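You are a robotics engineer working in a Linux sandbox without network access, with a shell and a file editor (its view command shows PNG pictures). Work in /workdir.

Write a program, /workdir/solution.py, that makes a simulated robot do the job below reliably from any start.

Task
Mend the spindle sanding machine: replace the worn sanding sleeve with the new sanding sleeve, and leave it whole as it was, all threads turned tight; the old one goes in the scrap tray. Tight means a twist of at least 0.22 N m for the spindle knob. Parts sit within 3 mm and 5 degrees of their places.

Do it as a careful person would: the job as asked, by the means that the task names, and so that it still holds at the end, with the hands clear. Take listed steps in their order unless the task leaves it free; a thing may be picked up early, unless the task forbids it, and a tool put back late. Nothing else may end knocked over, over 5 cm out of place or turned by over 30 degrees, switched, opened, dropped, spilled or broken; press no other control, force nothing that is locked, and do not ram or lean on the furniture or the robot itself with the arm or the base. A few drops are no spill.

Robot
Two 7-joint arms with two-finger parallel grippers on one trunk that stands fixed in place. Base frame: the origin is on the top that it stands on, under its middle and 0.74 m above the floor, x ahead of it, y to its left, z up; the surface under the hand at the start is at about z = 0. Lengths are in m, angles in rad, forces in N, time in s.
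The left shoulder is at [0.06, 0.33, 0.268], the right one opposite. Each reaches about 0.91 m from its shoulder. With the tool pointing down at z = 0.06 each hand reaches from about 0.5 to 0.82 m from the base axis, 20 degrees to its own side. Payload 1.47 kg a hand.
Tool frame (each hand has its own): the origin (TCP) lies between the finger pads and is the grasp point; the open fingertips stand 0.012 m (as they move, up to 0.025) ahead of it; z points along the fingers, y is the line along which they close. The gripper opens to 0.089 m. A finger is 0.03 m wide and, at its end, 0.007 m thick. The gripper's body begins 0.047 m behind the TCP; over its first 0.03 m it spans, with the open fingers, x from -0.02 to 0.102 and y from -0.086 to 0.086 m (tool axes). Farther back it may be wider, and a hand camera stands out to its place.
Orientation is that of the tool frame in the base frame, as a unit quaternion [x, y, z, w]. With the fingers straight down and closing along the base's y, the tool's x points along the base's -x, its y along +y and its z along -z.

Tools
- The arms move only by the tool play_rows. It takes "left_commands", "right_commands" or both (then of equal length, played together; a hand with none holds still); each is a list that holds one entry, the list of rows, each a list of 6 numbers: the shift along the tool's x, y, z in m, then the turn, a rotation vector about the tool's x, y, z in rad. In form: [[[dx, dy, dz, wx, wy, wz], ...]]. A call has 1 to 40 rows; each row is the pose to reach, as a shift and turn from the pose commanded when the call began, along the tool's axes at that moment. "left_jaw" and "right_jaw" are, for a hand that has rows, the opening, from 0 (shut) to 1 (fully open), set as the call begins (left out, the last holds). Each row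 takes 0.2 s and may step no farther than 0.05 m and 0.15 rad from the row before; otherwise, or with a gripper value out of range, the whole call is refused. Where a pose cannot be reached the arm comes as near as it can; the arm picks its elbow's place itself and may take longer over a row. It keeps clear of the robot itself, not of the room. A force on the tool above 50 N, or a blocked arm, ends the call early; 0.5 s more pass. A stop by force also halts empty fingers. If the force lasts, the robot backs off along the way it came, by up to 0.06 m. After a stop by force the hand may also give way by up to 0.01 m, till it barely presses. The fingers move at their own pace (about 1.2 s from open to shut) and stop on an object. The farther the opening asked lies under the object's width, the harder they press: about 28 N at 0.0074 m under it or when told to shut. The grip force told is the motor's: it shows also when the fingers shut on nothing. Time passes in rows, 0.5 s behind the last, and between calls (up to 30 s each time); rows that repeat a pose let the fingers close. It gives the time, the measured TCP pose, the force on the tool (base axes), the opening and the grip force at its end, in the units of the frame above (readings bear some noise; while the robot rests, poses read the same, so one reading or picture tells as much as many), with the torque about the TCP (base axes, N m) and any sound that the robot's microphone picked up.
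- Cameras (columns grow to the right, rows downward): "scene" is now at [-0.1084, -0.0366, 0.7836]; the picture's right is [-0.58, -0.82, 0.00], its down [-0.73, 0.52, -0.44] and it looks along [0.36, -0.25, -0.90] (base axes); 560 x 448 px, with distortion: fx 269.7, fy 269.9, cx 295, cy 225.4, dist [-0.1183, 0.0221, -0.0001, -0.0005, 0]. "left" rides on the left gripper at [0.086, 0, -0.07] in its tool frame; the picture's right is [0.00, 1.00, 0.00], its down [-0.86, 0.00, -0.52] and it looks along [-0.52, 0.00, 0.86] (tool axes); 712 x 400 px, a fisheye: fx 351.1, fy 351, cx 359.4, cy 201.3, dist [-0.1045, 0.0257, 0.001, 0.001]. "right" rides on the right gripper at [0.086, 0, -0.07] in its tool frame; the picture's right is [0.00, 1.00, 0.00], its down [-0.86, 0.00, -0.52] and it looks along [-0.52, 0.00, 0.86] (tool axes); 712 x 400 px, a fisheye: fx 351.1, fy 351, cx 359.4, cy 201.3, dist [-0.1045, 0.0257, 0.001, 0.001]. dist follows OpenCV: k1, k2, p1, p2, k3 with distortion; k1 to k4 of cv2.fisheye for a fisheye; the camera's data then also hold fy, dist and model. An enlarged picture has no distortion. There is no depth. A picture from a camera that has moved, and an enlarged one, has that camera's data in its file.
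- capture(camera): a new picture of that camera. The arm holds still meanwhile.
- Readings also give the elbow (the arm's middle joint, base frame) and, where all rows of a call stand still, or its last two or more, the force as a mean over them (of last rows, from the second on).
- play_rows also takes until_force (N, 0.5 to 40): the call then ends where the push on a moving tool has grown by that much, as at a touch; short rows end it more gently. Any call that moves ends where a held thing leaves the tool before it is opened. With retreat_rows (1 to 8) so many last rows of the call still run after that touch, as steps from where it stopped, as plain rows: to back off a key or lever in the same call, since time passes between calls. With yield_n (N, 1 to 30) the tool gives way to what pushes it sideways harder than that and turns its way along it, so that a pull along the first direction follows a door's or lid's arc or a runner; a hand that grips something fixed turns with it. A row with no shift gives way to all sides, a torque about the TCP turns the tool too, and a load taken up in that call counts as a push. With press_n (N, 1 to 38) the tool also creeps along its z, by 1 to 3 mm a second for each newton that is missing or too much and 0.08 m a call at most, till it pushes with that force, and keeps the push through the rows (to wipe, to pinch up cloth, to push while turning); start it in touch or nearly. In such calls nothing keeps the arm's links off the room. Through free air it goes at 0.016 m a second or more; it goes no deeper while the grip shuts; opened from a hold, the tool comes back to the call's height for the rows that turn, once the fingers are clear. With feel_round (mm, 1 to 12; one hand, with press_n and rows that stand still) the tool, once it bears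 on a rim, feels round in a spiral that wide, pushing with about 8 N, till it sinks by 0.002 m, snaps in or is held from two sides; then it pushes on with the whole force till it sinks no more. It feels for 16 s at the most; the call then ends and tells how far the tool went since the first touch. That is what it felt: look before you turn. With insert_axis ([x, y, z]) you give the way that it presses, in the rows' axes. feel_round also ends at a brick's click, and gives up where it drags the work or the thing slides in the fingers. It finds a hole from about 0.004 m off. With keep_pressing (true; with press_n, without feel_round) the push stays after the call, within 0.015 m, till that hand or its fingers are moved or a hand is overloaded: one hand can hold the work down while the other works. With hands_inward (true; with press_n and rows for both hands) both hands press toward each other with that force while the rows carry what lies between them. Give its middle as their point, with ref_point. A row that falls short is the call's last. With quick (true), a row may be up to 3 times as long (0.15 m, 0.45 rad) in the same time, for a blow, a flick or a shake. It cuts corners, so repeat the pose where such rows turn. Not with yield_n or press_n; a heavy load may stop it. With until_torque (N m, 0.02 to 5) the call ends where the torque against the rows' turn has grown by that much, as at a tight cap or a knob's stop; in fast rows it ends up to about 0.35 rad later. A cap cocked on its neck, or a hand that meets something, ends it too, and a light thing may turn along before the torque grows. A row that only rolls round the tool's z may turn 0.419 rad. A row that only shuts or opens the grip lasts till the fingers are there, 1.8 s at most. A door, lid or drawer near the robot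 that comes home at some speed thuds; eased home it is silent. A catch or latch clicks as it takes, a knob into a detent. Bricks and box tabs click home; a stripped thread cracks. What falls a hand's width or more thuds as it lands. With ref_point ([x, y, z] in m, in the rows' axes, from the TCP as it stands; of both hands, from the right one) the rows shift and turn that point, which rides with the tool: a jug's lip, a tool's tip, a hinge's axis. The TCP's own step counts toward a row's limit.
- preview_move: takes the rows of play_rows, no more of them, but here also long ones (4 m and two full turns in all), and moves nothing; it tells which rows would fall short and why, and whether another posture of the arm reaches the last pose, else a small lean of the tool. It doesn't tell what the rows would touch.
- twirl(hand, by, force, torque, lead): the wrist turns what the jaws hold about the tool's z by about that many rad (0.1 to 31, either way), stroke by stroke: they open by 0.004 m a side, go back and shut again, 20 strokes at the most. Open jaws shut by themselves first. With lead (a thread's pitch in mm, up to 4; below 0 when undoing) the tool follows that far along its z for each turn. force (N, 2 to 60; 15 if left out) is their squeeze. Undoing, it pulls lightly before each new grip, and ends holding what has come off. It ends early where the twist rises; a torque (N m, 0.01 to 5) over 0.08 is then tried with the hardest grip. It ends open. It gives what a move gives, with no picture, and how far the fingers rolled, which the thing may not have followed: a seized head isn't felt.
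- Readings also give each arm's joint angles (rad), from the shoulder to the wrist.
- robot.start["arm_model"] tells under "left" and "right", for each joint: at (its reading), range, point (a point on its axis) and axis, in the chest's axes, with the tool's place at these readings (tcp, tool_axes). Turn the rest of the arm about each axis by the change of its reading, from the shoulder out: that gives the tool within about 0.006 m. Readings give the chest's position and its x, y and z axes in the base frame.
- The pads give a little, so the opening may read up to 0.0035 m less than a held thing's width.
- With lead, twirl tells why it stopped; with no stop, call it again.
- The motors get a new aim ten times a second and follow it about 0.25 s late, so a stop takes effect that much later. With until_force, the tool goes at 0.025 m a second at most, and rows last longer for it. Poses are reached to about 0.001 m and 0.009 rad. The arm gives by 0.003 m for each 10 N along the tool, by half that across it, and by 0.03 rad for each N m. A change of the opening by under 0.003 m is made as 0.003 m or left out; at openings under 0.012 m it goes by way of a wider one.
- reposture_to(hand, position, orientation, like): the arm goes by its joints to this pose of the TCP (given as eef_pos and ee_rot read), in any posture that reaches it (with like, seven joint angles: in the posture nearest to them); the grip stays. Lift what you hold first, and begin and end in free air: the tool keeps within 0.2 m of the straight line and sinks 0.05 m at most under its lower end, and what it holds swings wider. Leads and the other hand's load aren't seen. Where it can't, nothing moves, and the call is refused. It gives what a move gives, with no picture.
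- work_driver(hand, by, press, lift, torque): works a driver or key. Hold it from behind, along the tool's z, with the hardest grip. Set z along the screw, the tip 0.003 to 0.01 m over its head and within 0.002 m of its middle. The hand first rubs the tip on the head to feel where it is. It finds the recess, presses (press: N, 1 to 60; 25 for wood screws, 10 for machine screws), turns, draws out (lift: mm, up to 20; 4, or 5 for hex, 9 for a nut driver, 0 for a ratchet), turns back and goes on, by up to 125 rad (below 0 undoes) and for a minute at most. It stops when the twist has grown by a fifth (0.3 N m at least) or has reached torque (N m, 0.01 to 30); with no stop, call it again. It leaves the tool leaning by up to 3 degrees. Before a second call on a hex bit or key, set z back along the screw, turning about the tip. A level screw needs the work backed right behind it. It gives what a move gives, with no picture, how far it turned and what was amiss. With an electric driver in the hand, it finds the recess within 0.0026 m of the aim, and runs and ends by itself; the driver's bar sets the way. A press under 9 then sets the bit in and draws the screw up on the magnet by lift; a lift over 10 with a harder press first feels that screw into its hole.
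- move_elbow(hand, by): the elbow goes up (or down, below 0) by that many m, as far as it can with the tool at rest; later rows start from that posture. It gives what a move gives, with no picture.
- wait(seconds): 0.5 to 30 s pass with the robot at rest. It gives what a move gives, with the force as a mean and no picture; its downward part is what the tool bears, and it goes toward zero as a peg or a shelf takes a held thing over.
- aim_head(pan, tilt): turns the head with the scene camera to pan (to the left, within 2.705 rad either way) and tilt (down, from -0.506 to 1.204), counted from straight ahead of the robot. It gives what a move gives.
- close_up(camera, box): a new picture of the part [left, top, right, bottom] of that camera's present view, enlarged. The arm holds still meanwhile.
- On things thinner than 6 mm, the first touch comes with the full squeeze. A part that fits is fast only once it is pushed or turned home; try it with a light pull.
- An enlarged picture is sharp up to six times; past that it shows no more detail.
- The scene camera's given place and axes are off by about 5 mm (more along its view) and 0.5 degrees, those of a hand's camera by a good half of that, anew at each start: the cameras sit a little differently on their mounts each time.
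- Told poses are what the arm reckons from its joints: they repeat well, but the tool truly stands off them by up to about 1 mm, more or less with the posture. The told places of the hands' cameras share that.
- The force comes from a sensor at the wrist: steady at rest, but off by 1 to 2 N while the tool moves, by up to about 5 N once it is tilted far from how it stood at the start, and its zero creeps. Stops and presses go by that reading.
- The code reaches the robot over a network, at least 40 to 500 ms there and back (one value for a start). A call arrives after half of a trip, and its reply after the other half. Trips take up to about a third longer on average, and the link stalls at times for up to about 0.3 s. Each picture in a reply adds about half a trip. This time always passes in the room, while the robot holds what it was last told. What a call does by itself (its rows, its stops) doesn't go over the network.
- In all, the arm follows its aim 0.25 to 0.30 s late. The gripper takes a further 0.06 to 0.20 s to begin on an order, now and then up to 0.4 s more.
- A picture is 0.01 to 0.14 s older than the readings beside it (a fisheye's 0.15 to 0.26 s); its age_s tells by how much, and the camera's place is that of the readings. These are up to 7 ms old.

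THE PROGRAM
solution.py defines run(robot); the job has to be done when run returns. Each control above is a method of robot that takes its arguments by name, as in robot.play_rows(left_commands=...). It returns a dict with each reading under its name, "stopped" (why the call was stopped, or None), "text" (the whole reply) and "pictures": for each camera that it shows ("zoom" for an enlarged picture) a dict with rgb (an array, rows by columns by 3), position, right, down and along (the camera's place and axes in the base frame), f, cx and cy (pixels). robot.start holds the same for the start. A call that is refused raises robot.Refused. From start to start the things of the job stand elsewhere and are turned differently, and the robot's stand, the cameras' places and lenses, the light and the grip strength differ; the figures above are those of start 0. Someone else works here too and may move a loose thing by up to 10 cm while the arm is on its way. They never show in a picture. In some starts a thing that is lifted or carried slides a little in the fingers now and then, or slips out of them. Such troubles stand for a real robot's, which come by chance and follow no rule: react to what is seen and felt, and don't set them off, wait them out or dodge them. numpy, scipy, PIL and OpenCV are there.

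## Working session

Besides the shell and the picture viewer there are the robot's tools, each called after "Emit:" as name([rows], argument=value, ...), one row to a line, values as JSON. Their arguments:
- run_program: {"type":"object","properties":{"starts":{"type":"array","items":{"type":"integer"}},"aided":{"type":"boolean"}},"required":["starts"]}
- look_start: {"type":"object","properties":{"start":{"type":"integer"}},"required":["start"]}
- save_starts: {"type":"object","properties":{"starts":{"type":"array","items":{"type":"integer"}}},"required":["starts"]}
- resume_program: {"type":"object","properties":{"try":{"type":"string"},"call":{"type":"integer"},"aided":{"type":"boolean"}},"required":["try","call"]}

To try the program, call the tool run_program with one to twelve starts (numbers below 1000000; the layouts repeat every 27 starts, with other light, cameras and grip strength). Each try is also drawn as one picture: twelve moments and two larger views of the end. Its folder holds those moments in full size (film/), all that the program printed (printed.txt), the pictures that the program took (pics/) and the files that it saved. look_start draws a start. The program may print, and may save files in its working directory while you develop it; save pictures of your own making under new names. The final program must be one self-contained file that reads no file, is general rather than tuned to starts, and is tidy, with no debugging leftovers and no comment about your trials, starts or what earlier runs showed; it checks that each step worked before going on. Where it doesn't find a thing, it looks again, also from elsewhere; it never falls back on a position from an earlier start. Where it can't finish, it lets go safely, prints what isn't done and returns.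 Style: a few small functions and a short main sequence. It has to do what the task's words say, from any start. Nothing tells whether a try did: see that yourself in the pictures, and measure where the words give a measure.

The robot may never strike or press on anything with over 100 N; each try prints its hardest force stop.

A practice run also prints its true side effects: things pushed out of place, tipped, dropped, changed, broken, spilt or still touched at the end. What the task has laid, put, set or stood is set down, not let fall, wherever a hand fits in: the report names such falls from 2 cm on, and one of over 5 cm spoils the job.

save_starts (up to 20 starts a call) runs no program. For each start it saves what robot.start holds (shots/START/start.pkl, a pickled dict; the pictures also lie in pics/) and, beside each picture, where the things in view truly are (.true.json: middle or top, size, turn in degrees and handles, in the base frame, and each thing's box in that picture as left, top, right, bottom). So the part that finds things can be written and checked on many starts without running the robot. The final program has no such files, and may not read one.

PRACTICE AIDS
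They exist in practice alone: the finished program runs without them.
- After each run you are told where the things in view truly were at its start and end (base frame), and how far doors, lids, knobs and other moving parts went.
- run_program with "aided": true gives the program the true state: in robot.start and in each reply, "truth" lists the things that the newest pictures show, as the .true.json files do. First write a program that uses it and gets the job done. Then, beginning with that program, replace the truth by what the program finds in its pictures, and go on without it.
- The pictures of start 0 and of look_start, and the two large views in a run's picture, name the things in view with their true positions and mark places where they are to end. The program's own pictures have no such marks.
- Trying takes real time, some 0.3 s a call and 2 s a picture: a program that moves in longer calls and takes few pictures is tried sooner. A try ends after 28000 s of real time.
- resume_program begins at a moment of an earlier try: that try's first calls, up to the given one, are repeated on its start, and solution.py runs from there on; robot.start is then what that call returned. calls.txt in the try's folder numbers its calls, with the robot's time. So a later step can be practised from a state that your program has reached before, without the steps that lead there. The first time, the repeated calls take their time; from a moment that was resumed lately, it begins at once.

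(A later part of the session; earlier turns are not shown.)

```bash
cd /workdir; cat src/d_arm.py src/e_find.py
```

```text
# ---------------------------------------------------------------- the arm

LOOKOUTS = [polar(angle, radius, 0.38)
            for angle, radius in ((0.25, 0.28), (1.0, 0.4), (-0.7, 0.28), (0.3, 0.45), (1.3, 0.3), (1.0, 0.58))]
CELL = 0.005
BENCH = grid([0.3, -0.2, 0.0], 0.65, CELL)
VOXELS = BENCH.reshape(int(np.sqrt(len(BENCH))), -1, 3) + np.reshape([0, 0.06, 0.11, 0.16, 0.21], (-1, 1, 1, 1)) * UP


def between(start, goal, share):
    swing = (goal.turn * start.turn.inv()).as_rotvec()
    return Pose(start.at + share * (goal.at - start.at), Rot.from_rotvec(share * swing) * start.turn)


def straight(start, goal, step=0.04):
    """The poses of a straight move, with a rest at its end."""
    count = max(np.linalg.norm(goal.at - start.at) / step, (goal.turn * start.turn.inv()).magnitude() / 0.13)
    return [between(start, goal, share) for share in np.linspace(0, 1, int(min(count, 38)) + 2)[1:]] + [goal]


def rows_of(start, path):
    back = start.turn.inv()
    return [np.r_[back.apply(pose.at - start.at), (back * pose.turn).as_rotvec()].tolist() for pose in path]


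def squeeze(part):
    """The opening asked for to hold a part; a sleeve stays round enough only in a light grip."""
    return 0.038 if part is NEW or part is WORN else 0.0


class Arm:
    """The right arm: its readings, moves and camera, what it holds, and what it has seen of the bench."""

    def __init__(self, robot):
        self.robot, self.state = robot, dict(robot.start)
        self.aim, self.mount, self.held, self.gripped = self.pose(), np.zeros(5), None, 0.0
        self.known, self.approaches = {}, []
        self.solid, self.skyline = np.ones(VOXELS.shape[:-1], bool), None

    def call(self, name, **options):
        try:
            reply = getattr(self.robot, name)(**options)
        except self.robot.Refused as refusal:
            raise Trouble(f"{name} was refused: {refusal}")
        self.state.update(reply)
        return reply

    def pose(self, hand="right"):
        return Pose(np.array(self.state[hand + "_eef_pos"]), Rot.from_quat(self.state[hand + "_ee_rot"]))

    @property
    def width(self):
        return self.state["right_gripper_width"]

    def play(self, rows, **options):
        """Plays rows and tells whether they were cut short; raises if what was held is gone."""
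        stopped = self.call("play_rows", right_commands=[rows], **options)["stopped"] or ""
        at, turn = self.aim
        self.aim = Pose(at + turn.apply(rows[-1][:3]), turn * Rot.from_rotvec(rows[-1][3:]))
        miss = np.linalg.norm(self.pose().at - self.aim.at)
        if stopped or "press_n" in options or miss > 0.005:
            self.aim = self.pose()
        elif miss < 0.0015:
            self.aim = between(self.aim, self.pose(), 0.2)
        part = self.held
        if part and ("left the tool" in stopped or self.width < max(self.gripped - 0.008, squeeze(part) + 0.001)):
            self.release()
            raise Trouble(f"the {part.name} slipped out of the fingers")
        return bool(stopped)

    def move(self, at, turn=None, step=0.04, **options):
        """A straight move; tells whether it was cut short."""
        path = straight(self.aim, Pose(at, self.aim.turn if turn is None else turn), step)
        return self.play(rows_of(self.aim, path), **options)

    def go(self, at, turn=None, **options):
        """A straight move that has to arrive."""
        if self.move(at, turn, **options) or np.linalg.norm(self.pose().at - at) > 0.01:
            raise Trouble("the hand did not get through to its place")

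    def creep(self, at, turn=None, force=8, **options):
        """A slow move that has to arrive without touching anything."""
        self.go(at, turn, step=0.005, until_force=force, **options)

    def rise(self):
        """Straight up to the height at which the hand clears the things on the bench."""
        (at, turn), clear = self.aim, CARRY_Z if self.held else TRAVEL_Z
        if at[2] < clear - 0.005 or turn.apply(UP)[2] > -0.999:
            self.go(above(at, clear), down(heading(turn)))
        return clear

    def unwind(self):
        """Goes to the first lookout by the joints, into the posture with the elbow up."""
        home = LOOKOUTS[0]
        self.move(above(self.aim.at, 0.4))
        self.call("reposture_to", hand="right", position=home.tolist(),
                  orientation=down(bearing(home)).as_quat().tolist(), like=[bearing(home), -0.6, 0, 2.1, 0, 1.6, 0])
        self.aim = self.pose()

    def travel(self, at, yaw=None):
        """Up, and round the shoulder to above a place, with the camera toward yaw or else outward."""
        height = max(self.rise(), at[2])
        if abs(self.state["right_joint angles"][0] - bearing(self.aim.at)) > 1.5:
            self.unwind()
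        goal = np.array([bearing(at), gap(at, SHOULDER), height, 0 if yaw is None else wrap(yaw - bearing(at))])
        for _ in range(4):
            here, turn = self.aim
            start = np.array([bearing(here), gap(here, SHOULDER), here[2], wrap(heading(turn) - bearing(here))])
            change = goal - start
            count = int(max(np.linalg.norm(change[:3] * [max(start[1], goal[1]), 1, 1]) / 0.04,
                            abs(change[0] + change[3]) / 0.13)) + 1
            path = [Pose(polar(angle, radius, z), down(angle + roll))
                    for angle, radius, z, roll in np.linspace(start, goal, count + 1)[1:23]]
            if self.play(rows_of(self.aim, path + path[-1:])):
                reached = np.argmin([gap(pose.at, self.aim.at) for pose in path])
                self.move(*(path[reached - 4] if reached >= 4 else (here, turn)))
                raise Trouble("the hand was stopped on its way")
            if count <= len(path):
                return

    def roll(self, angle, step=0.4, **options):
        """Turns the hand about its own axis, anticlockwise from above; tells whether that was cut short."""
        count = int(abs(angle) / step) + 1
        return self.play([[0, 0, 0, 0, 0, -angle * (row + 1) / count] for row in range(count)], **options)

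    def reaches(self, at, turn):
        """Whether the tool can come down to a place below it with that turn."""
        over = above(at, self.aim.at[2])
        path = [Pose(over, down(bearing(at))), Pose(over, down(heading(turn))), Pose(over, turn), Pose(at, turn)]
        return "fall short" not in self.call("preview_move", right_commands=[rows_of(self.aim, path)])["text"]

    def grip(self, part, width):
        self.play([[0] * 6], right_jaw=squeeze(part) / OPEN)
        self.gripped = self.width
        if self.width < squeeze(part) + 0.001 or abs(self.width - width) > (0.0055 if width == part.width else 0.012):
            raise Trouble(f"the fingers missed the {part.name}")

    def release(self, opening=0.075):
        if self.held:
            self.known[self.held.name], self.held = self.aim.at, None
        self.play([[0] * 6], right_jaw=min(max(opening, self.width) / OPEN, 1.0))

    def look(self):
        """A new view; the space through which it shows the green bench is noted as free."""
        view = View(self.call("capture", camera="right")["pictures"]["right"], self.pose(), self.mount)
        self.solid &= ~view.has("green", VOXELS)
        self.skyline = np.float32(np.maximum(0.02 * self.solid[0], 0.07 * np.cumprod(self.solid[1:], 0).sum(0)))
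        return view

    def look_at(self, at):
        """An enlarged view of a place."""
        wide = self.look()
        height, width, _ = wide.picture["rgb"].shape
        pixels = wide.project(at + np.vstack([0.09 * CIRCLE, 0.045 * CIRCLE + 0.06 * UP]))
        box = np.r_[np.clip(pixels.min(0), 0, [width - 60, height - 60]), np.clip(pixels.max(0), 60, [width, height])]
        reply = self.call("close_up", camera="right", box=box.astype(int).tolist())
        return View(reply["pictures"]["zoom"], wide.tool, self.mount)


# ---------------------------------------------------------------- finding things and room

ROUND = np.arange(24) * np.pi / 12
# Points of the fingertips, and of the gripper's body and the wrist, in the tool's frame.
FINGERS = grid([0, 0, 0.02], 0.05, 0.01) * [0.34, 0.9, 1]
BODY = np.vstack([grid([0.05, 0, -0.047], 0.1, 0.02) * [0.8, 1, 1],
                  grid([0, 0, 0], 0.08, 0.02)[:, ::-1] * [1, 1, 1.4] - [0.06, 0, 0.2]])
AROUND = np.vstack([CIRCLE[::3] * radius for radius in (0.01, 0.03, 0.045, 0.06)])


def on_bench(chart, points):
    """What a chart of the bench says under the points."""
    return sample(chart, (points - BENCH[0])[..., 1::-1] / CELL, cv2.BORDER_REPLICATE)


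def blocked(arm, points):
    """The share of the points that lie in space not seen free; those in a thing of the job weigh more."""
    things = np.any([(gap(points, at) < 0.035) & (points[:, 2] < (STUD_Z + 0.01 if name == DISC.name else 0.08))
                     for name, at in arm.known.items()], 0)
    return np.mean((on_bench(arm.skyline, points) > np.maximum(points[:, 2], 0.005)) + 4 * things)


def crowding(arm, at, turn):
    """How little room the hand has at a pose."""
    return 5 * blocked(arm, at + turn.apply(FINGERS)) + blocked(arm, at + turn.apply(BODY))


def hover(arm, at, yaws, dislike):
    """Turns the hand above a place to the roomiest yaw with which it can come down there and has not yet tried to."""
    def cost(yaw):
        tries = sum(gap(at, place) < 0.02 and abs(wrap(yaw - tried)) < 0.2 for place, tried in arm.approaches)
        return crowding(arm, at, down(yaw)) + dislike(yaw) + 0.5 * tries + 0.01 * abs(wrap(yaw - bearing(at)))

    for yaw in sorted(yaws, key=cost):
        if abs(wrap(yaw - bearing(at))) < WRIST_ROLL and arm.reaches(at, down(yaw)):
            arm.approaches.append((at, yaw))
            arm.travel(at, yaw)
            return yaw
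    raise Trouble("the hand cannot get at that place")


def free_place(arm, lean):
    """Goes above a bare spot of the bench near by, with room for the leaning hand; gives it with the tool's turn.

    The wrist is kept away from the back of the bench, where tall things stand."""
    def cost(place):
        wrist = place.at - place.turn.apply(0.33 * UP)
        return (crowding(arm, place.at + 0.02 * UP, place.turn) + 3 * blocked(arm, place.at + 1.5 * AROUND)
                + 0.1 * gap(place.at, arm.aim.at) + max(wrist[0] - 0.36, 0))

    spots = [spot for spot in grid(BENCH.mean(0), 0.39, 0.03) if abs(gap(spot, SHOULDER) - 0.38) < 0.14]
    places = [Pose(spot, down(bearing(spot) + roll, lean))
              for spot in spots for roll in (-2.0, -1.6, -1.2, 1.2, 1.6, 2.0)]
    for _ in range(6):
        spot, turn = min(places, key=cost)
        arm.travel(spot, heading(turn))
        if np.mean(arm.look().has("green", spot + AROUND)) > 0.9 and arm.reaches(spot + FINGERTIP * UP, turn):
            return spot, turn
        places = [place for place in places if gap(place.at, spot) > 0.05]
    raise Trouble("no bare spot is left on the bench")


def resting_places(arm, part, spots, raised=()):
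    """Where over the spots a thing may rest: on the bench, on the machine's table, or raised on something flat."""
    in_reach = (np.abs(gap(spots, SHOULDER) - 0.42) < 0.3) & (np.abs(bearing(spots) - 0.2) < 2.1)
    spots = spots[in_reach & (spots[:, 0] < AHEAD)]
    if part is DISC:
        return spots
    if part is NEW or part is TRAY:
        room = on_bench(cv2.blur(np.float32(~arm.solid[0]), (31, 31)), spots) > 0.2
    else:
        room = on_bench(cv2.dilate(arm.skyline, np.ones((5, 5))), spots) < 0.15
    taken = on_bench(arm.skyline, spots)
    table = (gap(spots, arm.known[DISC.name]) < 0.16) & (taken > 0.05) & bool(part.grip)
    return np.vstack([spots[room], spots[table] + TABLE_Z * UP] + [spots[room & (taken > 0)] + z * UP for z in raised])


def recognise(arm, part, near):
    """The score and pose of a thing near a place in view."""
    view, raised = (arm.look_at(near), (TRAY_Z, 0.012, 0.02)) if part.grip else (arm.look(), ())
    return examine(view, part, resting_places(arm, part, grid(above(near, 0.0), 0.03, 0.002), raised))


def likely_places(arm, part):
    """Where a thing was last, then what looks most like it from there and from one lookout after another."""
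    moved = part.name in arm.known
    if moved:
        yield arm.known[part.name]
    tried = [at for name, at in arm.known.items() if name not in (part.name, TRAY.name)]
    for lookout in [None] * moved + LOOKOUTS:
        if lookout is not None:
            arm.travel(lookout)
        rows = search(arm.look(), part, resting_places(arm, part, BENCH))
        if moved:
            was_bare = on_bench(arm.skyline, rows[:, 1:]) < 0.01
            rows[:, 0] += 0.1 * was_bare - 0.3 * gap(rows[:, 1:], arm.known[part.name])
        for _ in range(3):
            rows = rows[np.all([rows[:, 0] > SEEN] + [gap(rows[:, 1:], at) > 0.025 for at in tried], 0)]
            if len(rows):
                tried.append(rows[np.argmax(rows[:, 0]), 1:])
                yield tried[-1]


def sights(arm, near):
    """Two yaws with which to look at a place: the least hidden one near to outward, and the best from another side."""
    def hidden(yaw):
        return blocked(arm, near + down(yaw).apply(BODY))

    yaws = bearing(near) + np.array([0.0, -0.8, 0.8, -1.6, 1.6, -2.4, 2.4])
    first = min(yaws, key=lambda yaw: round(hidden(yaw), 1))
    return first, min(yaws[np.abs(yaws - first) > 1], key=hidden)


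def find(arm, part):
    """The pose of a thing, seen from above it."""
    for near in likely_places(arm, part):
        near = above(near, min(near[2], TABLE_Z))
        for yaw in sights(arm, near) if part.grip else [None]:
            arm.travel(near, yaw)
            score, pose = recognise(arm, part, near)
            if score > (SURE if part.grip else SEEN):
                arm.known[part.name] = pose.at
                return pose
            if score < SEEN + 0.05:
                break
    raise Trouble(f"the {part.name} is nowhere to be seen")


def expect(part, score, pose):
    if score < SEEN:
        raise Trouble(f"the {part.name} is not where it should be")
    return pose


def calibrate(arm):
    """Finds the camera's mounting error from views of the spindle with the hand turned three ways."""
    foot = find(arm, DISC).at
    arm.travel(foot)
    views = [arm.look()]
    for roll in (-np.pi / 2, 0.0, np.pi / 2):
        arm.move(above(foot, 0.205), down(bearing(foot) + roll))
        views.append(arm.look())
    turn = expect(KNOB, *measure(views[0], KNOB, above(foot, KNOB.seat))).turn

    def scene(numbers):
        arm.mount[:] = numbers[:5]
        return [(view, part, Pose(above(foot[:2] + numbers[5:7], part.seat), spin(numbers[7]) * turn))
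                for view in views for part in (DISC, KNOB)]

    found = [snap(view, part, Pose(measure(view, part, pose.at)[1].at, turn), 0.002)
             for view, part, pose in scene(np.zeros(8))]
    fitted = scene(adjust(scene, [0.003, 0.003, 0.005, 0.005, 0.005, 0.01, 0.01, 0.1], found))
    if np.median([scores(view, part, pose.at[None], pose.turn, 0.0006) for view, part, pose in fitted]) < SEEN:
        arm.mount[:] = 0.0
        raise Trouble("the views of the spindle do not agree")


def inspect(arm, part):
    """Looks at the spindle from close by; gives the score and pose of a part on it."""
    foot = find(arm, DISC).at
    arm.go(above(foot, 0.22))
    view = arm.look()
    return on_spindle(view, part, expect(DISC, *measure(view, DISC, foot)).at)
```

```bash
cd /workdir; cat src/f_handle.py src/g_knob.py src/h_main.py
```

```text
# ---------------------------------------------------------------- handling parts

def facing(part, pose):
    """A yaw of the tool at which the pads lie flat on a part, and the angle after which that repeats."""
    axis = pose.turn.apply(UP)
    if np.hypot(*axis[:2]) > 0.1:
        return np.arctan2(axis[1], axis[0]), np.pi
    return heading(pose.turn), LOBE if part is KNOB else ROUND[1]


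def grasp(part, pose, yaw):
    """The tool's pose that grips a part from above, however it lies."""
    tilt, _, height = min(part.rests, key=lambda rest: abs(rest[0] - tilt_of(pose)))
    return Pose(pose.at + spin(yaw).apply([0.01 * np.sin(tilt), 0, height]), down(yaw))


def close_on(arm, part, tool, width):
    """Comes down on a part and grips it where it is that wide."""
    arm.go(above(tool.at, arm.aim.at[2]), tool.turn, right_jaw=min((width + ROOM) / OPEN, 1.0))
    arm.creep(*tool)
    arm.grip(part, width)


def approach(arm, part):
    """Finds a loose part and looks at it again from close by; gives its pose, the grasp and its width there.

    A lying part is taken by its ends if its sides are out of reach."""
    pose = find(arm, part)
    best, period = facing(part, pose)
    yaws = [yaw for yaw in best + ROUND if not 0.53 < abs(wrap(yaw - best, period)) < 1.5]
    yaw = hover(arm, above(pose.at, grasp(part, pose, best).at[2]), yaws,
                lambda yaw: 0.5 * abs(wrap(yaw - best, period)) + 0.05 * (period > 2 and np.cos(yaw - best) < 0))
    arm.creep(grasp(part, pose, yaw).at + 0.065 * UP, right_jaw=(part.width + ROOM) / OPEN)
    if part is not WASHER or tilt_of(pose) < 0.1:  # On its edge, it only mirrors the bench from there.
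        pose = expect(part, *recognise(arm, part, pose.at))
    arm.known[part.name], (best, period) = pose.at, facing(part, pose)
    askew = abs(wrap(yaw - best, period))
    if 0.6 < askew < 1.35:
        raise Trouble(f"the {part.name} lies otherwise than it seemed")
    return pose, grasp(part, pose, yaw), part.width if askew < 1 else 2 * half(part)


def pick_up(arm, part):
    """Grips a loose part; gives the pose in which it lay. One under the table's edge is drawn out by its rim."""
    pose, (at, turn), width = approach(arm, part)
    under = arm.move(at + 0.045 * UP, step=0.005, until_force=8)
    if under:
        arm.go(arm.aim.at + 0.004 * UP)
        at = above(pose.at, at[2]) + turn.apply([0.012, 0, 0])
    close_on(arm, part, Pose(at, turn), width)
    arm.held = part
    if under:
        arm.creep(at + turn.apply([0.025, 0, -0.008]))
    return pose


def set_down(arm, at, turn):
    """Lowers the held part on to a level place till it touches, lets go and draws back."""
    part = arm.held
    arm.go(above(at, arm.aim.at[2]), turn)
    arm.creep(at + (half(part) + part.grip + 0.025) * UP)
    if not arm.move(at + 0.012 * UP, step=0.002, until_force=4):
        raise Trouble(f"the {part.name} touched nothing")
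    arm.release(arm.gripped + ROOM)
    arm.go(arm.aim.at - turn.apply(0.07 * UP), step=0.02)


def stand_up(arm, part, pose):
    """Sets the held part down nearer to upright than it lay, or at least so that the hand can do that next."""
    ahead, across, _ = spin(-heading(arm.aim.turn)).apply(pose.turn.apply(UP))
    wrong_way = abs(across) > 0.7 or part is KNOB and ahead < -0.1
    set_down(arm, *free_place(arm, 0.0 if wrong_way else min(tilt_of(pose), 1.25)))


def draw_off(arm, part):
    """Lifts the gripped part off the spindle."""
    arm.held = part
    arm.creep(above(arm.aim.at, STUD_Z + 0.008 + half(part) + part.grip), force=20)


def fetch(arm, part):
    """Gets a part into the hand from wherever it is; upright, unless it is scrap."""
    foot = arm.known[DISC.name]
    score, pose = inspect(arm, part) if gap(arm.known.get(part.name, foot), foot) < 0.06 else (0.0, None)
    if score > SURE:
        if part is KNOB:
            unscrew(arm, pose)
        else:
            close_on(arm, part, Pose(pose.at + part.grip * UP, down(bearing(pose.at))), part.width)
        return draw_off(arm, part)
    for _ in range(5):
        pose = pick_up(arm, part)
        if part is WORN or tilt_of(pose) < 0.1 and gap(pose.at, arm.aim.at) < 0.005:
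            return
        stand_up(arm, part, pose)
    raise Trouble(f"the {part.name} does not stay upright")


def park(arm, part):
    """Sets the held part down on the bench and makes sure that it stands there."""
    set_down(arm, *free_place(arm, 0.0))
    if tilt_of(find(arm, part)) > 0.1:
        raise Trouble(f"the {part.name} does not stand")


def scrapped(arm):
    return gap(find(arm, WORN).at, find(arm, TRAY).at) < 0.06


def scrap(arm, part):
    """Sets the held sleeve down in the tray and makes sure that it is in."""
    at = find(arm, TRAY).at
    hover(arm, above(at, 0.05), ROUND, lambda yaw: 0.0)
    arm.creep(above(at, 0.16))
    set_down(arm, above(expect(TRAY, *measure(arm.look(), TRAY, at)).at, TRAY_Z), arm.aim.turn)
    if not scrapped(arm):
        raise Trouble(f"the {part.name} is not in the tray")


def line_up(arm, part):
    """Holds the part over the spindle; gives the tool's pose as a function of the part's height on the axis."""
    foot = find(arm, DISC).at
    arm.go(above(foot, STUD_Z + 0.025 + half(part) + part.grip))
    view = arm.look()
    foot, pose = expect(DISC, *measure(view, DISC, foot)).at, expect(part, *in_hand(view, part, arm.width))
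    tip = np.cross(pose.turn.apply(UP), UP)
    level = Rot.from_rotvec(tip * (np.linalg.norm(tip) > 0.03))
    return lambda z: Pose(above(foot, z) + level.apply(view.tool.at - pose.at), level * view.tool.turn)


def fit(arm, part):
    """Slides the held part down the spindle, lets go and makes sure that it sits; gives its pose."""
    top, push = (DRUM_Z, 10) if part is NEW else (STUD_Z, 4)
    home, tool_for = part.seat + THREAD * (part is KNOB), line_up(arm, part)
    highest = tool_for(home + 0.004).at[2]
    arm.creep(*tool_for(top + half(part) + 0.005))
    arm.move(*tool_for(home - 0.006), step=0.002, until_force=push)
    if arm.pose().at[2] > highest:
        arm.play([[0] * 6], press_n=8, feel_round=4)
        arm.move(above(arm.aim.at, highest - 0.01), step=0.002, until_force=push)
    if arm.pose().at[2] > highest:
        draw_off(arm, part)
        raise Trouble(f"the {part.name} did not go home")
    arm.release(part.width + ROOM)
    pose = expect(part, *inspect(arm, part))
    if pose.at[2] > home + 0.004:
        raise Trouble(f"the {part.name} sits too high")
    return pose


# ---------------------------------------------------------------- the knob

def flats(pose, roll):
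    """The yaw, about roll from facing outward, at which the pads lie on two of the knob's lobes each."""
    near = bearing(pose.at) + roll
    return near + wrap(heading(pose.turn) - near, LOBE)


def regrip(arm, at, roll):
    """Takes a new hold of the knob, with the hand turned about roll from facing outward."""
    arm.release(0.05)
    tool = arm.pose()
    yaw = flats(tool, roll)
    arm.roll(yaw - bearing(at) - wrap(heading(tool.turn) - bearing(at)))
    arm.go(at, down(yaw))
    arm.grip(KNOB, KNOB.width)


def threaded(arm):
    """Whether the gripped knob resists a light pull."""
    start = arm.pose().at[2]
    arm.play([[0, 0, -0.0035, 0, 0, 0]] * 2)
    risen = arm.pose().at[2] - start
    arm.play([[0, 0, 0.0035, 0, 0, 0]])
    return risen < 0.0022


def unscrew(arm, pose):
    """Undoes the knob by half turns till it is free."""
    at, turn = grasp(KNOB, pose, flats(pose, -np.pi / 2))
    close_on(arm, KNOB, Pose(at, turn), KNOB.width)
    for _ in range(20):
        arm.roll(np.pi)
        at = at + PITCH / 2 * UP
        if at[2] > KNOB.seat + KNOB.grip + 0.006 and not threaded(arm):
            return
        regrip(arm, at, -np.pi / 2)
    raise Trouble("the knob does not come off")


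def twist(arm):
    """The twist on the gripped knob, as a mean, since single readings chatter."""
    return np.mean([arm.call("wait", seconds=0.5)["right_torque"][2] for _ in range(8)])


def tighten(arm, at):
    """Turns the knob on by small steps, bearing down so that the machine stays put; tells whether it became tight."""
    regrip(arm, at, 0.5)
    arm.move(at - 0.004 * UP, step=0.001)
    closed, twists = arm.width, [0.0, 0.0]
    for _ in range(12):
        arm.roll(-0.065)
        twists.append(twist(arm))
        forced_open = arm.width > closed + 0.0008
        if np.mean(twists[-3:]) > (0.24 if forced_open else TIGHT):
            return True
    return False


def turn_down(arm, pose):
    """Turns the knob down by half turns till it is tight."""
    (at, turn), caught = grasp(KNOB, pose, flats(pose, np.pi / 2)), False
    close_on(arm, KNOB, Pose(at, turn), KNOB.width)
    for _ in range(24):
        start = heading(arm.pose().turn)
        if caught:
            stopped = arm.roll(-np.pi, step=0.3, until_torque=0.15)
        else:
            stopped = arm.roll(-np.pi, step=0.15, until_torque=0.15, press_n=4)
            caught = threaded(arm)
        turned = np.pi / 2 + wrap(start - heading(arm.pose().turn) - np.pi / 2)
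        at = above(at, max(at[2] - caught * PITCH * turned / (2 * np.pi), KNOB.seat + KNOB.grip))
        if stopped and tighten(arm, at):
            return
        regrip(arm, at, np.pi / 2)
    raise Trouble("the knob does not become tight")


def screw_on(arm, part):
    """Sets the held knob on the stud, turns it down tight and makes sure that it is down."""
    turn_down(arm, fit(arm, part))
    arm.release(part.width + ROOM)
    if abs(expect(part, *inspect(arm, part)).at[2] - part.seat) > 0.002:
        raise Trouble("the knob is tight but not down on the washer")


# ---------------------------------------------------------------- the job

def make_ready(arm):
    """Clears the left arm away, calibrates the camera and finds the tray and the new sleeve."""
    left, aside = arm.pose("left"), Pose(np.array([0.24, 0.25, 0.64]), down(np.pi))
    arm.call("play_rows", left_commands=[rows_of(left, straight(left, aside))])
    arm.unwind()
    calibrate(arm)
    find(arm, TRAY)
    find(arm, NEW)


def shift(arm, part, put):
    fetch(arm, part)
    put(arm, part)


def check_tray(arm):
    if not scrapped(arm):
        shift(arm, WORN, scrap)


def let_go(arm):
    """Sets down what the hand holds, and takes the open hand up."""
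    if arm.held:
        set_down(arm, *free_place(arm, 0.0))
    arm.release()
    arm.rise()


def works(arm, step, *details):
    """Tries a step, anew with an empty hand after each mishap; tells whether it worked."""
    for attempt in range(6):
        try:
            if attempt:
                let_go(arm)
            step(arm, *details)
            return True
        except Trouble as trouble:
            print(f"Mishap: {trouble}.")
    return False


def run(robot):
    arm = Arm(robot)
    steps = [("finding the things", make_ready),
             ("taking the knob off", shift, KNOB, park),
             ("taking the washer off", shift, WASHER, park),
             ("putting the worn sleeve in the tray", shift, WORN, scrap),
             ("fitting the new sleeve", shift, NEW, fit),
             ("fitting the washer", shift, WASHER, fit),
             ("tightening the knob", shift, KNOB, screw_on),
             ("checking the tray", check_tray)]
    while steps and works(arm, *steps[0][1:]):
        steps.pop(0)
    if steps:
        works(arm, let_go)
        print(f"Not done: {', '.join(step[0] for step in steps)}.")
    else:
        print("The new sleeve is fitted, the knob is tight and the worn sleeve is in the tray.")
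```

```bash
cd /workdir; ls runs | tail -30; cat dev/p.sh; cat dev/rb.py; cat dev/x10.py; cat dev/t47.py; cat dev/t43.py
```

```text
054_start25
054_start5
054_start6
054_start7
055_start10
055_start13
055_start14
055_start17
055_start2
055_start21
055_start23
055_start24
055_start26
055_start5
055_start6
055_start8
056_start10
057_start10
058_start14
058_start30
058_start31
058_start34
058_start36
058_start38
058_start39
058_start41
058_start42
058_start45
058_start46
058_start47
#!/bin/bash
# p.sh run from to : compact print
d=$(ls -d /workdir/runs/$1* | head -1)
sed -n "${2:-1},${3:-9999}p" $d/log.txt | sed -E "s/ +/ /g; s/0\.([0-9])/.\1/g; s/\{'right_jaw': ([0-9.]+)\}/J\1/; s/\{'until_force': ([0-9.]+)\}/UF\1/; s/stopped in row ([0-9]+) \(right hand\): /r\1 /; s/the force on the tool changed.*/force/; s/ g=[0-9.]+//" | cut -c1-${W:-200}
# rb.py RUN CALL experiment.py [python text]: builds an experiment that resumes there
import sys,glob,json,numpy as np,base64,zlib,os
run,call=sys.argv[1],int(sys.argv[2]); d=sorted(glob.glob(f'/workdir/runs/{run}*'))[0]
S=[json.loads(l[9:]) for l in open(d+'/log.txt') if l.startswith('   STATE')]; s=[x for x in S if x['n']<=call][-1]
b=base64.b64encode(zlib.compress(np.packbits(np.load(f"{d}/bare{s['n']}.npy")).tobytes())).decode()
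open('/workdir/dev/_state.py','w').write(f"STATE={s!r}\nBARE={b!r}\n"+' '.join(sys.argv[4:])+'\n')
os.system(f'/workdir/dev/build.sh dev/resume.py dev/_state.py {sys.argv[3]}'); print([x['n'] for x in S])

def run(robot):
    arm = resumed(robot); print(works(arm, shift, WASHER, park), T('washer'))
exec(open('dev/lib.py').read())
for run,call,c,z in (('055_start8',339,[.2835,-.069],.024),('058_start31',114,[.2885,-.0686],.024),('058_start39',135,[.277,-.07],.024)):
    d='runs/'+run; st=[json.loads(l[9:]) for l in open(d+'/log.txt') if l.startswith('   STATE')]; s=[x for x in st if x['n']>call][0]
    arm=A(); arm.solid=np.load(f"{d}/bare{s['n']}.npy"); arm.skyline=np.float32(np.maximum(0.02*arm.solid[0],0.07*np.cumprod(arm.solid[1:],0).sum(0))); arm.known={k:np.array(v) for k,v in s['known'].items()}
    at=np.r_[c,z]; print(run); ys=np.arange(0,3.2,.2618); print('yaw  ',ys.round(2))
    for off in (0,.012):
        C=np.array([crowding(arm,at+down(y).apply([off,0,0]),down(y)) for y in ys]); print('off',off,(C-C.min()).round(2))
    for y in np.arange(-.05,-.1,-.005): print(f'{y:.3f}',''.join(' .123'[int(np.ceil(on_bench(arm.skyline,np.array([[x,y,0]]))[0]/.07-.3))+ (on_bench(arm.skyline,np.array([[x,y,0]]))[0]>0.01)*1] if True else '' for x in np.arange(.2,.38,.005)))
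exec(open('dev/lib.py').read())
rng=np.random.default_rng(0); res={0:[],1:[]}
def forearm(place):
    wrist = place.at - place.turn.apply(0.32 * UP)
    return (np.linspace(wrist, above(SHOULDER, 0.45), 12)[:7, None] + 0.08 * CIRCLE[::6]).reshape(-1, 3)
for d in sorted(glob.glob('runs/05[45]*'))[int(sys.argv[1])::2]:
    st=[json.loads(l[9:]) for l in open(d+'/log.txt') if l.startswith('   STATE')]
    leaf=[t for l in json.load(open(d+'/looks.json')) for t in l['truth'] if t['name']=='sander leaflet'][0]
    for s in (st[1],st[-1]):
        arm=A(); arm.solid=np.load(f"{d}/bare{s['n']}.npy"); arm.skyline=np.float32(np.maximum(0.02*arm.solid[0],0.07*np.cumprod(arm.solid[1:],0).sum(0)))
        arm.known={k:np.array(v) for k,v in s['known'].items() if k!='knob'}; here=polar(rng.uniform(-1.3,1.3),.35,.26)
        spots = [spot for spot in grid(BENCH.mean(0), 0.39, 0.03) if abs(gap(spot, SHOULDER) - 0.38) < 0.14]
        places = [Pose(spot, down(bearing(spot) + roll, 1.25)) for spot in spots for roll in (-2.0, -1.6, -1.2, 1.2, 1.6, 2.0)]
        out=[]
        for k,w in enumerate((0,1)):
            cost=lambda place:(crowding(arm, place.at + .02 * UP, place.turn) + 3 * blocked(arm, place.at + 1.5 * AROUND)+ 0.1 * gap(place.at, here)+w*max(place.at[0]-place.turn.apply(0.33*UP)[0]-0.36,0))
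            p=min(places,key=cost); back=-np.array([np.cos(heading(p.turn)),np.sin(heading(p.turn)),0])
            line=lambda a,b:p.at+np.linspace(a,b,20)[:,None]*back
            box=lambda pts,c,h:np.min(np.max(np.abs(pts-c)[:,:2]-h,1))
            tray=box(line(.05,.17),arm.known['tray'],.065)-.045; mach=box(line(.05,.33),arm.known['machine'],[.1,.115])-.045; new=gap(line(.05,.33),arm.known['new sleeve']).min()-.022-.045
            W=p.at+.3*back; pts=np.vstack([line(0,.35),np.linspace(W,above(SHOULDER,0),20)[:10]]); lf=box(spin(-np.radians(leaf['yaw'])).apply(pts-leaf['centre']),0,np.array(leaf['size'][:2])/2)-.06
            wall=.69-line(0,.35)[:,0].max()-.05
            res[k].append(min(tray,mach,new,lf,wall)); out.append(f"{p.at[:2].round(2)} roll={wrap(heading(p.turn)-bearing(p.at)):.1f} c={cost(p):.2f} T{tray:.2f} M{mach:.2f} N{new:.2f} L{lf:.2f} W{wall:.2f}")
        print(d[5:],*out,sep=' | ',flush=True)
print({k:np.mean(np.array(v)<0) for k,v in res.items()},leaf)
```

```bash
cd /workdir; cat dev/tail.py dev/inject.py dev/resume.py dev/lib.py; diff <(cat old/src_1030/*.py) <(cat src/*.py)
```

```text
# ======== dev logging
import time as _time, json as _json
np.set_printoptions(precision=4, suppress=True, linewidth=200)
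_arm = [None]; _log = open('log.txt', 'w'); _print = print
def _say(*a): _print(*a, file=_log, flush=True)
def print(*a): _print(*a); _say('!!', *a)
def _truth():
    T = _arm[0].state.get('truth') or []
    arm = _arm[0]; held = ''
    for t in T:
        if arm.held and arm.held.name.split()[0] in t['name']:
            p = arm.pose(); held = f"HELD {(p.turn.inv().apply(t['centre'] - p.at) * 1e3 - [0, 0, arm.held.grip * 1e3]).round(1)}/{t['tilt']} "
    return held + ' '.join(f"{t['name'][:4]}{t['centre']}/{t['tilt']}" for t in T if any(k in t['name'] for k in ('knob', 'washer', 'sanding sleeve')))
_call = Arm.call
_n = [0]
def _logged(self, name, **o):
    _arm[0] = self
    r = _call(self, name, **o); _n[0] += 1
    if 'right_eef_pos' in r:
        known = ('t:', 'left_', 'right_', 'chest', 'head', 'left joints allow', 'right joints allow')
        extra = [l[:150] for l in r['text'].split('\n') if not l.startswith(known) and l != r['stopped']]
        p = self.pose(); opts = {k: (round(v, 2) if isinstance(v, float) else v) for k, v in o.items() if 'commands' not in k and k not in ('like', 'orientation', 'position')}
        rows = len(o.get('right_commands', [[]])[0])
        _say(f"  #{_n[0]} {name[:4]}{rows} {opts or ''} t={r.get('t')} p={p.at} yaw={heading(p.turn):.3f} z={p.turn.apply(UP)[:2].round(3)} F={r.get('right_force')} T={r['right_torque'][2]} w={self.width} q={np.round(np.array(self.state['right_joint angles'])[:3] - [bearing(p.at), 0, 0], 1).tolist()} e={self.state['right_elbow'][2]:.2f} g={r.get('right_finger_force')} {'STOP ' + r['stopped'][:130] if r['stopped'] else ''} {extra or ''}")
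    elif name == 'preview_move':
        _say(f"  #{_n[0]} preview {r['text'][:160]}")
    else:
        _say(f"  #{_n[0]} {name} {_truth() if name == 'capture' else ''}")
    return r
Arm.call = _logged
def _wrap(name):
    f = globals()[name]
    def g(view, part, *a, **k):
        t = _time.process_time(); r = f(view, part, *a, **k)
        if name == 'search':
            _say(f" * search {part.name} n={len(r)}", r[np.argmax(r[:, 0])] if len(r) else '', f"({_time.process_time() - t:.1f}s)"); return r
        s, p = r; extra = ''
        if name == 'in_hand':
            tool = view.tool; extra = f" rel={(tool.turn.inv().apply(p.at - tool.at) * 1e3 - [0, 0, part.grip * 1e3]).round(1)} tip={np.degrees(tool.turn.inv().apply(p.turn.apply(UP))[:2]).round(1)}"
        _say(f" * {name} {part.name} {s:.2f}", '' if p is None else f"{p.at} tilt={np.degrees(tilt_of(p)):.0f} hd={heading(p.turn):.2f}", extra, f"({_time.process_time() - t:.1f}s)")
        return r
    globals()[name] = g
for _f in ('search', 'measure', 'on_spindle', 'in_hand', 'examine'): _wrap(_f)
def _step(name):
    f = globals()[name]
    def g(*a, **k):
        if name not in ('twist', 'threaded'): _say(f"== {name} {' '.join(x.name for x in a if isinstance(x, Part))} t={_arm[0].state.get('t') if _arm[0] else 0}")
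        if name == 'fetch': _say('   STATE', _json.dumps(dict(n=_n[0], mount=a[0].mount.tolist(), known={k: v.tolist() for k, v in a[0].known.items()}))); np.save(f'bare{_n[0]}.npy', a[0].solid)
        r = f(*a, **k)
        if name in ('twist', 'threaded'): _say('   ->', name, r)
        if name == 'calibrate': _say('   mount', _arm[0].mount * 1e3)
        return r
    globals()[name] = g
for _f in ('calibrate', 'fetch', 'unscrew', 'park', 'scrap', 'pick_up', 'stand_up', 'fit', 'screw_on', 'tighten', 'twist', 'threaded', 'let_go', 'check_tray'): _step(_f)

_looks = []
def _keep(name):
    f = getattr(Arm, name)
    def g(self, *a):
        v = f(self, *a)
        _looks.append(dict(n=_n[0], zoom=a[0].tolist() if a else None, at=v.tool.at.tolist(), q=v.tool.turn.as_quat().tolist(), mount=self.mount.tolist(), width=self.width, held=self.held and self.held.name, truth=_looks[-1]['truth'] if a else self.state.get('truth')))
        _json.dump(_looks, open('looks.json', 'w'))
        return v
    setattr(Arm, name, g)
_keep('look'); _keep('look_at')


# ======== dev: deliberate drops
_play = Arm.play; _inj = dict(armed=False, rng=None)
def _dropping(self, rows, **o):
    I = _inj; rng = I['rng']
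    if I['armed'] and self.held and not o and len(rows) >= 4 and np.linalg.norm(rows[-1][:3]) > 0.05 and rng.random() < (0.2 if np.hypot(*rows[-1][:2]) < 0.03 else 0.8):
        I['armed'] = False; part = self.held; k = int(rng.integers(1, len(rows) - 1)); start = self.aim
        path = [Pose(start.at + start.turn.apply(r[:3]), start.turn * Rot.from_rotvec(r[3:])) for r in rows]
        _play(self, rows[:k]); self.held = None
        _play(self, rows_of(self.aim, path[k:k + 3]), right_jaw=min((self.width + 0.012) / 0.089, 1))
        self.held = part; self.release(); self.call('capture', camera='right'); t = [t for t in self.state.get('truth') or [] if part.name.split()[0] in t['name']]
        print(f"DROP {part.name[:4]} #{_n[0]} {path[k].at.round(2)} -> {t and (t[0]['centre'], t[0]['tilt'])}")
        raise Trouble('dropped')
    return _play(self, rows, **o)
Arm.play = _dropping
_works = works
def works(arm, step, *details):
    if _inj['rng'] is None: _inj['rng'] = np.random.default_rng(int(arm.robot.start['pictures']['right']['rgb'].sum()) + SEED)
    _inj['armed'] = bool(details) and details[0].name in DROPS and _inj['rng'].random() < RATE
    return _works(arm, step, *details)
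_print0 = print
def print(*a):
    if a[0] == 'Mishap: dropped.': _say('!!', *a)
    else: _print0(a[0].replace('Mishap: ', ' - ')[:110])


def resumed(robot):
    """An Arm with the logged state RUN at or before call CALL."""
    arm = Arm(robot); _arm[0] = arm; arm.call('wait', seconds=0.5); arm.aim = arm.pose()
    arm.mount[:] = STATE['mount']; arm.known = {k: np.array(v) for k, v in STATE['known'].items()}
    import base64, zlib
    arm.solid[:] = np.unpackbits(np.frombuffer(zlib.decompress(base64.b64decode(BARE)), np.uint8))[:arm.solid.size].reshape(arm.solid.shape); arm.look()
    return arm
def T(k): return ([t for t in _arm[0].state['truth'] if k in t['name']] or [None])[0]
import sys,time,glob; sys.path.insert(0,'/workdir/dev')
from io_ import load,save,truth
exec(''.join(open(f).read() for f in sorted(glob.glob('/workdir/src/*.py'))))
np.set_printoptions(precision=4,suppress=True,linewidth=200)
def draw(view,items,scale=1):
    im=cv2.resize(view.picture['rgb'],None,fx=scale,fy=scale,interpolation=cv2.INTER_CUBIC)
    for part,pose in items:
        if pose is None: continue
        e=part.edges[showing(part,pose.turn.inv().apply(view.camera()[0]-pose.at))]
        for u in view.project(pose.at+pose.turn.apply(e[:,0])): cv2.circle(im,tuple(((u+.5)*scale-.5).round().astype(int).tolist()),1,(0,255,255),-1)
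    return im
import json
PARTS={p.name:p for p in (DISC,TRAY,NEW,WORN,WASHER,KNOB)}
def looks(run):
    d=sorted(glob.glob(f'/workdir/runs/{run}*'))[0]; L=json.load(open(glob.glob(d+'/**/looks.json',recursive=True)[0]))
    F=[f for f in sorted(glob.glob(d+'/pics/*_right.png')+glob.glob(d+'/pics/*_zoom.png'),key=lambda f:int(f.split('/')[-1].split('_')[0]))]
    for l in L[::-1]:
        eye=np.array(l['at'])+Rot.from_quat(l['q']).apply([.086,0,-.07])
        while F:
            f=F.pop()
            if ('zoom' in f)==bool(l['zoom']) and np.linalg.norm(json.load(open(f[:-4]+'.json'))['position']-eye)<0.015: l['file']=f; break
    L=[l for l in L if 'file' in l]
    D={}
    for l in L:
        n=l['n']
        while n in D: n+=.01
        D[n]=l
    return D
def view_of(l,mount=None): return View(load(l['file']),Pose(np.array(l['at']),Rot.from_quat(l['q'])),np.array(l['mount']) if mount is None else mount)
class A:
    def __init__(s): s.solid=np.ones(VOXELS.shape[:-1],bool); s.known={}
    def see(s,v):
        s.solid&=~v.has('green',VOXELS); s.skyline=np.float32(np.maximum(0.02*s.solid[0],0.07*np.cumprod(s.solid[1:],0).sum(0)))
def T(l,k): return ([t for t in l['truth'] if k in t['name']] or [None])[0]
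10,16c10,18
< TABLE_Z, TRAY_Z, STUD_Z, DRUM_Z = 0.068, 0.004, 0.169, 0.143
< TRAVEL_Z, CARRY_Z = 0.30, 0.26
< FINGERTIP, OPEN, ROOM = 0.024, 0.089, 0.022
< PITCH, THREAD, LOBE = 0.0015, 0.009, np.pi / 3
< TIGHT = 0.34
< SEEN, SURE, SOFT_EDGE = 0.3, 0.48, 4.3
< LENS = np.array([0.0, -0.037, -0.1042])
---
> TABLE_Z, TRAY_Z, STUD_Z, DRUM_Z = 0.068, 0.004, 0.169, 0.143  # tops of the table, the tray's floor, the stud, the drum
> TRAVEL_Z, CARRY_Z = 0.30, 0.26                                # the tool's height on its way, empty and loaded
> AHEAD, WRIST_ROLL = 0.57, 2.6                                 # how far the hand goes forward, and turns from outward
> FINGERTIP, OPEN, ROOM = 0.024, 0.089, 0.022                   # tip past the TCP, full opening, play round a part
> PITCH, THREAD, LOBE = 0.0015, 0.009, np.pi / 3                # the knob's thread, its length, and the knob's lobes
> TIGHT = 0.34                                                  # N m; well over the 0.22 asked for
> SEEN, SURE = 0.3, 0.48                                        # scores of a likely and of a certain match
> SOFT_EDGE = 4.3                                               # pixels from which a shadow's edge shows as soft
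> LENS = np.array([0.0, -0.037, -0.1042])                       # the camera from the TCP, in the camera's axes
124c126,127
<               skin((0.011, 0.0045), (0.018, 0.0045)), width=0.048, rests=[(0, 0.0045, 0.0195)], seat=0.1483, grip=0.013)
---
>               skin((0.011, 0.0045), (0.018, 0.0045)), width=0.048,
>               rests=[(0, 0.0045, 0.0195), (np.pi / 2, 0.024, 0.004)], seat=0.1483, grip=0.013)
176a180
>         dark = val < max(140, 0.85 * np.median(val))
186c190
<             "black": (val < max(140, 0.85 * np.median(val))) & (np.abs(greenness) < 2.5 + 0.04 * val) & (warmth < 3 + 0.12 * val),
---
>             "black": dark & (np.abs(greenness) < 2.5 + 0.04 * val) & (warmth < 3 + 0.12 * val),
236,238c240,243
<     pixels, normals, scale = view.across(places[which] + turn.apply(part.edges[edge, 0]), turn.apply(part.edges[edge, 1]))
<     reach = np.maximum(slack * scale, 1.2)[:, None]
<     step, slope, drift = (view.contrast(pixels, reach * way) for way in (normals, 2 * normals, normals[:, ::-1] * [1, -1]))
---
>     points, tangents = turn.apply(part.edges[edge, 0]), turn.apply(part.edges[edge, 1])
>     pixels, normals, scale = view.across(places[which] + points, tangents)
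>     reach, along = np.maximum(slack * scale, 1.2)[:, None], normals[:, ::-1] * [1, -1]
>     step, slope, drift = (view.contrast(pixels, reach * way) for way in (normals, 2 * normals, along))
329,331c334,337
<     skins = middles[:, None] + turns(part, tilt)[0].apply(part.skin)
<     middles = middles[np.mean(view.has(part.colour, skins), 1) > 0.4]
<     return middles[apart(view, part, middles) > -0.2]
---
>     patch = turns(part, tilt)[0].apply(part.skin)
>     patch = np.clip(patch, -half(part), half(part)) if tilt else patch
>     middles = middles[np.mean(view.has(part.colour, middles[:, None] + patch), 1) > 0.4]
>     return middles[apart(view, part, middles) > (0.7 if part is WASHER and tilt else -0.2)]
375c381
<                 leaning = 0.1 < tilt < 1.5 and not part.corners
---
>                 lean = [0.002, 0.05, 0.05] if 0.1 < tilt < 1.5 and not part.corners else [0, 0, 0]
377c383
<                     score, pose = refine(view, part, pose, [0.003, 0.003, *leaning * np.array([0.002, 0.05, 0.05]), 0.1])
---
>                     score, pose = refine(view, part, pose, [0.003, 0.003, *lean, 0.1])
469c475
<         if at[2] < clear - 0.005 or turn.apply(UP)[2] > -0.99:
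---
>         if at[2] < clear - 0.005 or turn.apply(UP)[2] > -0.999:
476c482
<         self.move(above(self.aim.at, 0.4), right_jaw=1.0)
---
>         self.move(above(self.aim.at, 0.4))
484c490
<         if not self.held and abs(self.state["right_joint angles"][0] - bearing(self.aim.at)) > 1.5:
---
>         if abs(self.state["right_joint angles"][0] - bearing(self.aim.at)) > 1.5:
495a502,503
>                 reached = np.argmin([gap(pose.at, self.aim.at) for pose in path])
>                 self.move(*(path[reached - 4] if reached >= 4 else (here, turn)))
535c543,544
<         return View(self.call("close_up", camera="right", box=box.astype(int).tolist())["pictures"]["zoom"], wide.tool, self.mount)
---
>         reply = self.call("close_up", camera="right", box=box.astype(int).tolist())
>         return View(reply["pictures"]["zoom"], wide.tool, self.mount)
543c552,553
< BODY = np.vstack([grid([0.05, 0, -0.047], 0.1, 0.02) * [0.8, 1, 1], grid([0, 0, 0], 0.08, 0.02)[:, ::-1] * [1, 1, 1.4] - 0.2 * UP])
---
> BODY = np.vstack([grid([0.05, 0, -0.047], 0.1, 0.02) * [0.8, 1, 1],
>                   grid([0, 0, 0], 0.08, 0.02)[:, ::-1] * [1, 1, 1.4] - [0.06, 0, 0.2]])
571c581
<         if arm.reaches(at, down(yaw)):
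---
>         if abs(wrap(yaw - bearing(at))) < WRIST_ROLL and arm.reaches(at, down(yaw)):
579c589,591
<     """Goes above a bare spot of the bench near by, with room for the leaning hand; gives it with the tool's turn."""
---
>     """Goes above a bare spot of the bench near by, with room for the leaning hand; gives it with the tool's turn.
> 
>     The wrist is kept away from the back of the bench, where tall things stand."""
581,582c593,595
<         return (crowding(arm, place.at + 0.03 * UP, place.turn) + 3 * blocked(arm, place.at + 1.5 * AROUND)
<                 + 0.1 * gap(place.at, arm.aim.at))
---
>         wrist = place.at - place.turn.apply(0.33 * UP)
>         return (crowding(arm, place.at + 0.02 * UP, place.turn) + 3 * blocked(arm, place.at + 1.5 * AROUND)
>                 + 0.1 * gap(place.at, arm.aim.at) + max(wrist[0] - 0.36, 0))
585c598,599
<     places = [Pose(spot, down(bearing(spot) + roll, lean)) for spot in spots for roll in (-2.0, -1.6, -1.2, 1.2, 1.6, 2.0)]
---
>     places = [Pose(spot, down(bearing(spot) + roll, lean))
>               for spot in spots for roll in (-2.0, -1.6, -1.2, 1.2, 1.6, 2.0)]
597c611,612
<     spots = spots[(np.abs(gap(spots, SHOULDER) - 0.42) < 0.3) & (np.abs(bearing(spots) - 0.2) < 2.1)]
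---
>     in_reach = (np.abs(gap(spots, SHOULDER) - 0.42) < 0.3) & (np.abs(bearing(spots) - 0.2) < 2.1)
>     spots = spots[in_reach & (spots[:, 0] < AHEAD)]
626c641,642
<             rows[:, 0] += 0.1 * (on_bench(arm.skyline, rows[:, 1:]) < 0.01) - 0.3 * gap(rows[:, 1:], arm.known[part.name])
---
>             was_bare = on_bench(arm.skyline, rows[:, 1:]) < 0.01
>             rows[:, 0] += 0.1 * was_bare - 0.3 * gap(rows[:, 1:], arm.known[part.name])
729c745,746
<     pose = expect(part, *recognise(arm, part, pose.at))
---
>     if part is not WASHER or tilt_of(pose) < 0.1:  # On its edge, it only mirrors the bench from there.
>         pose = expect(part, *recognise(arm, part, pose.at))
815c832
<     """Holds the part over the spindle; gives a function for the tool's pose that puts its middle on the axis at a height."""
---
>     """Holds the part over the spindle; gives the tool's pose as a function of the part's height on the axis."""
935,936c952,953
<     left = arm.pose("left")
<     arm.call("play_rows", left_commands=[rows_of(left, straight(left, Pose(np.array([0.24, 0.25, 0.64]), down(np.pi))))])
---
>     left, aside = arm.pose("left"), Pose(np.array([0.24, 0.25, 0.64]), down(np.pi))
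>     arm.call("play_rows", left_commands=[rows_of(left, straight(left, aside))])
```

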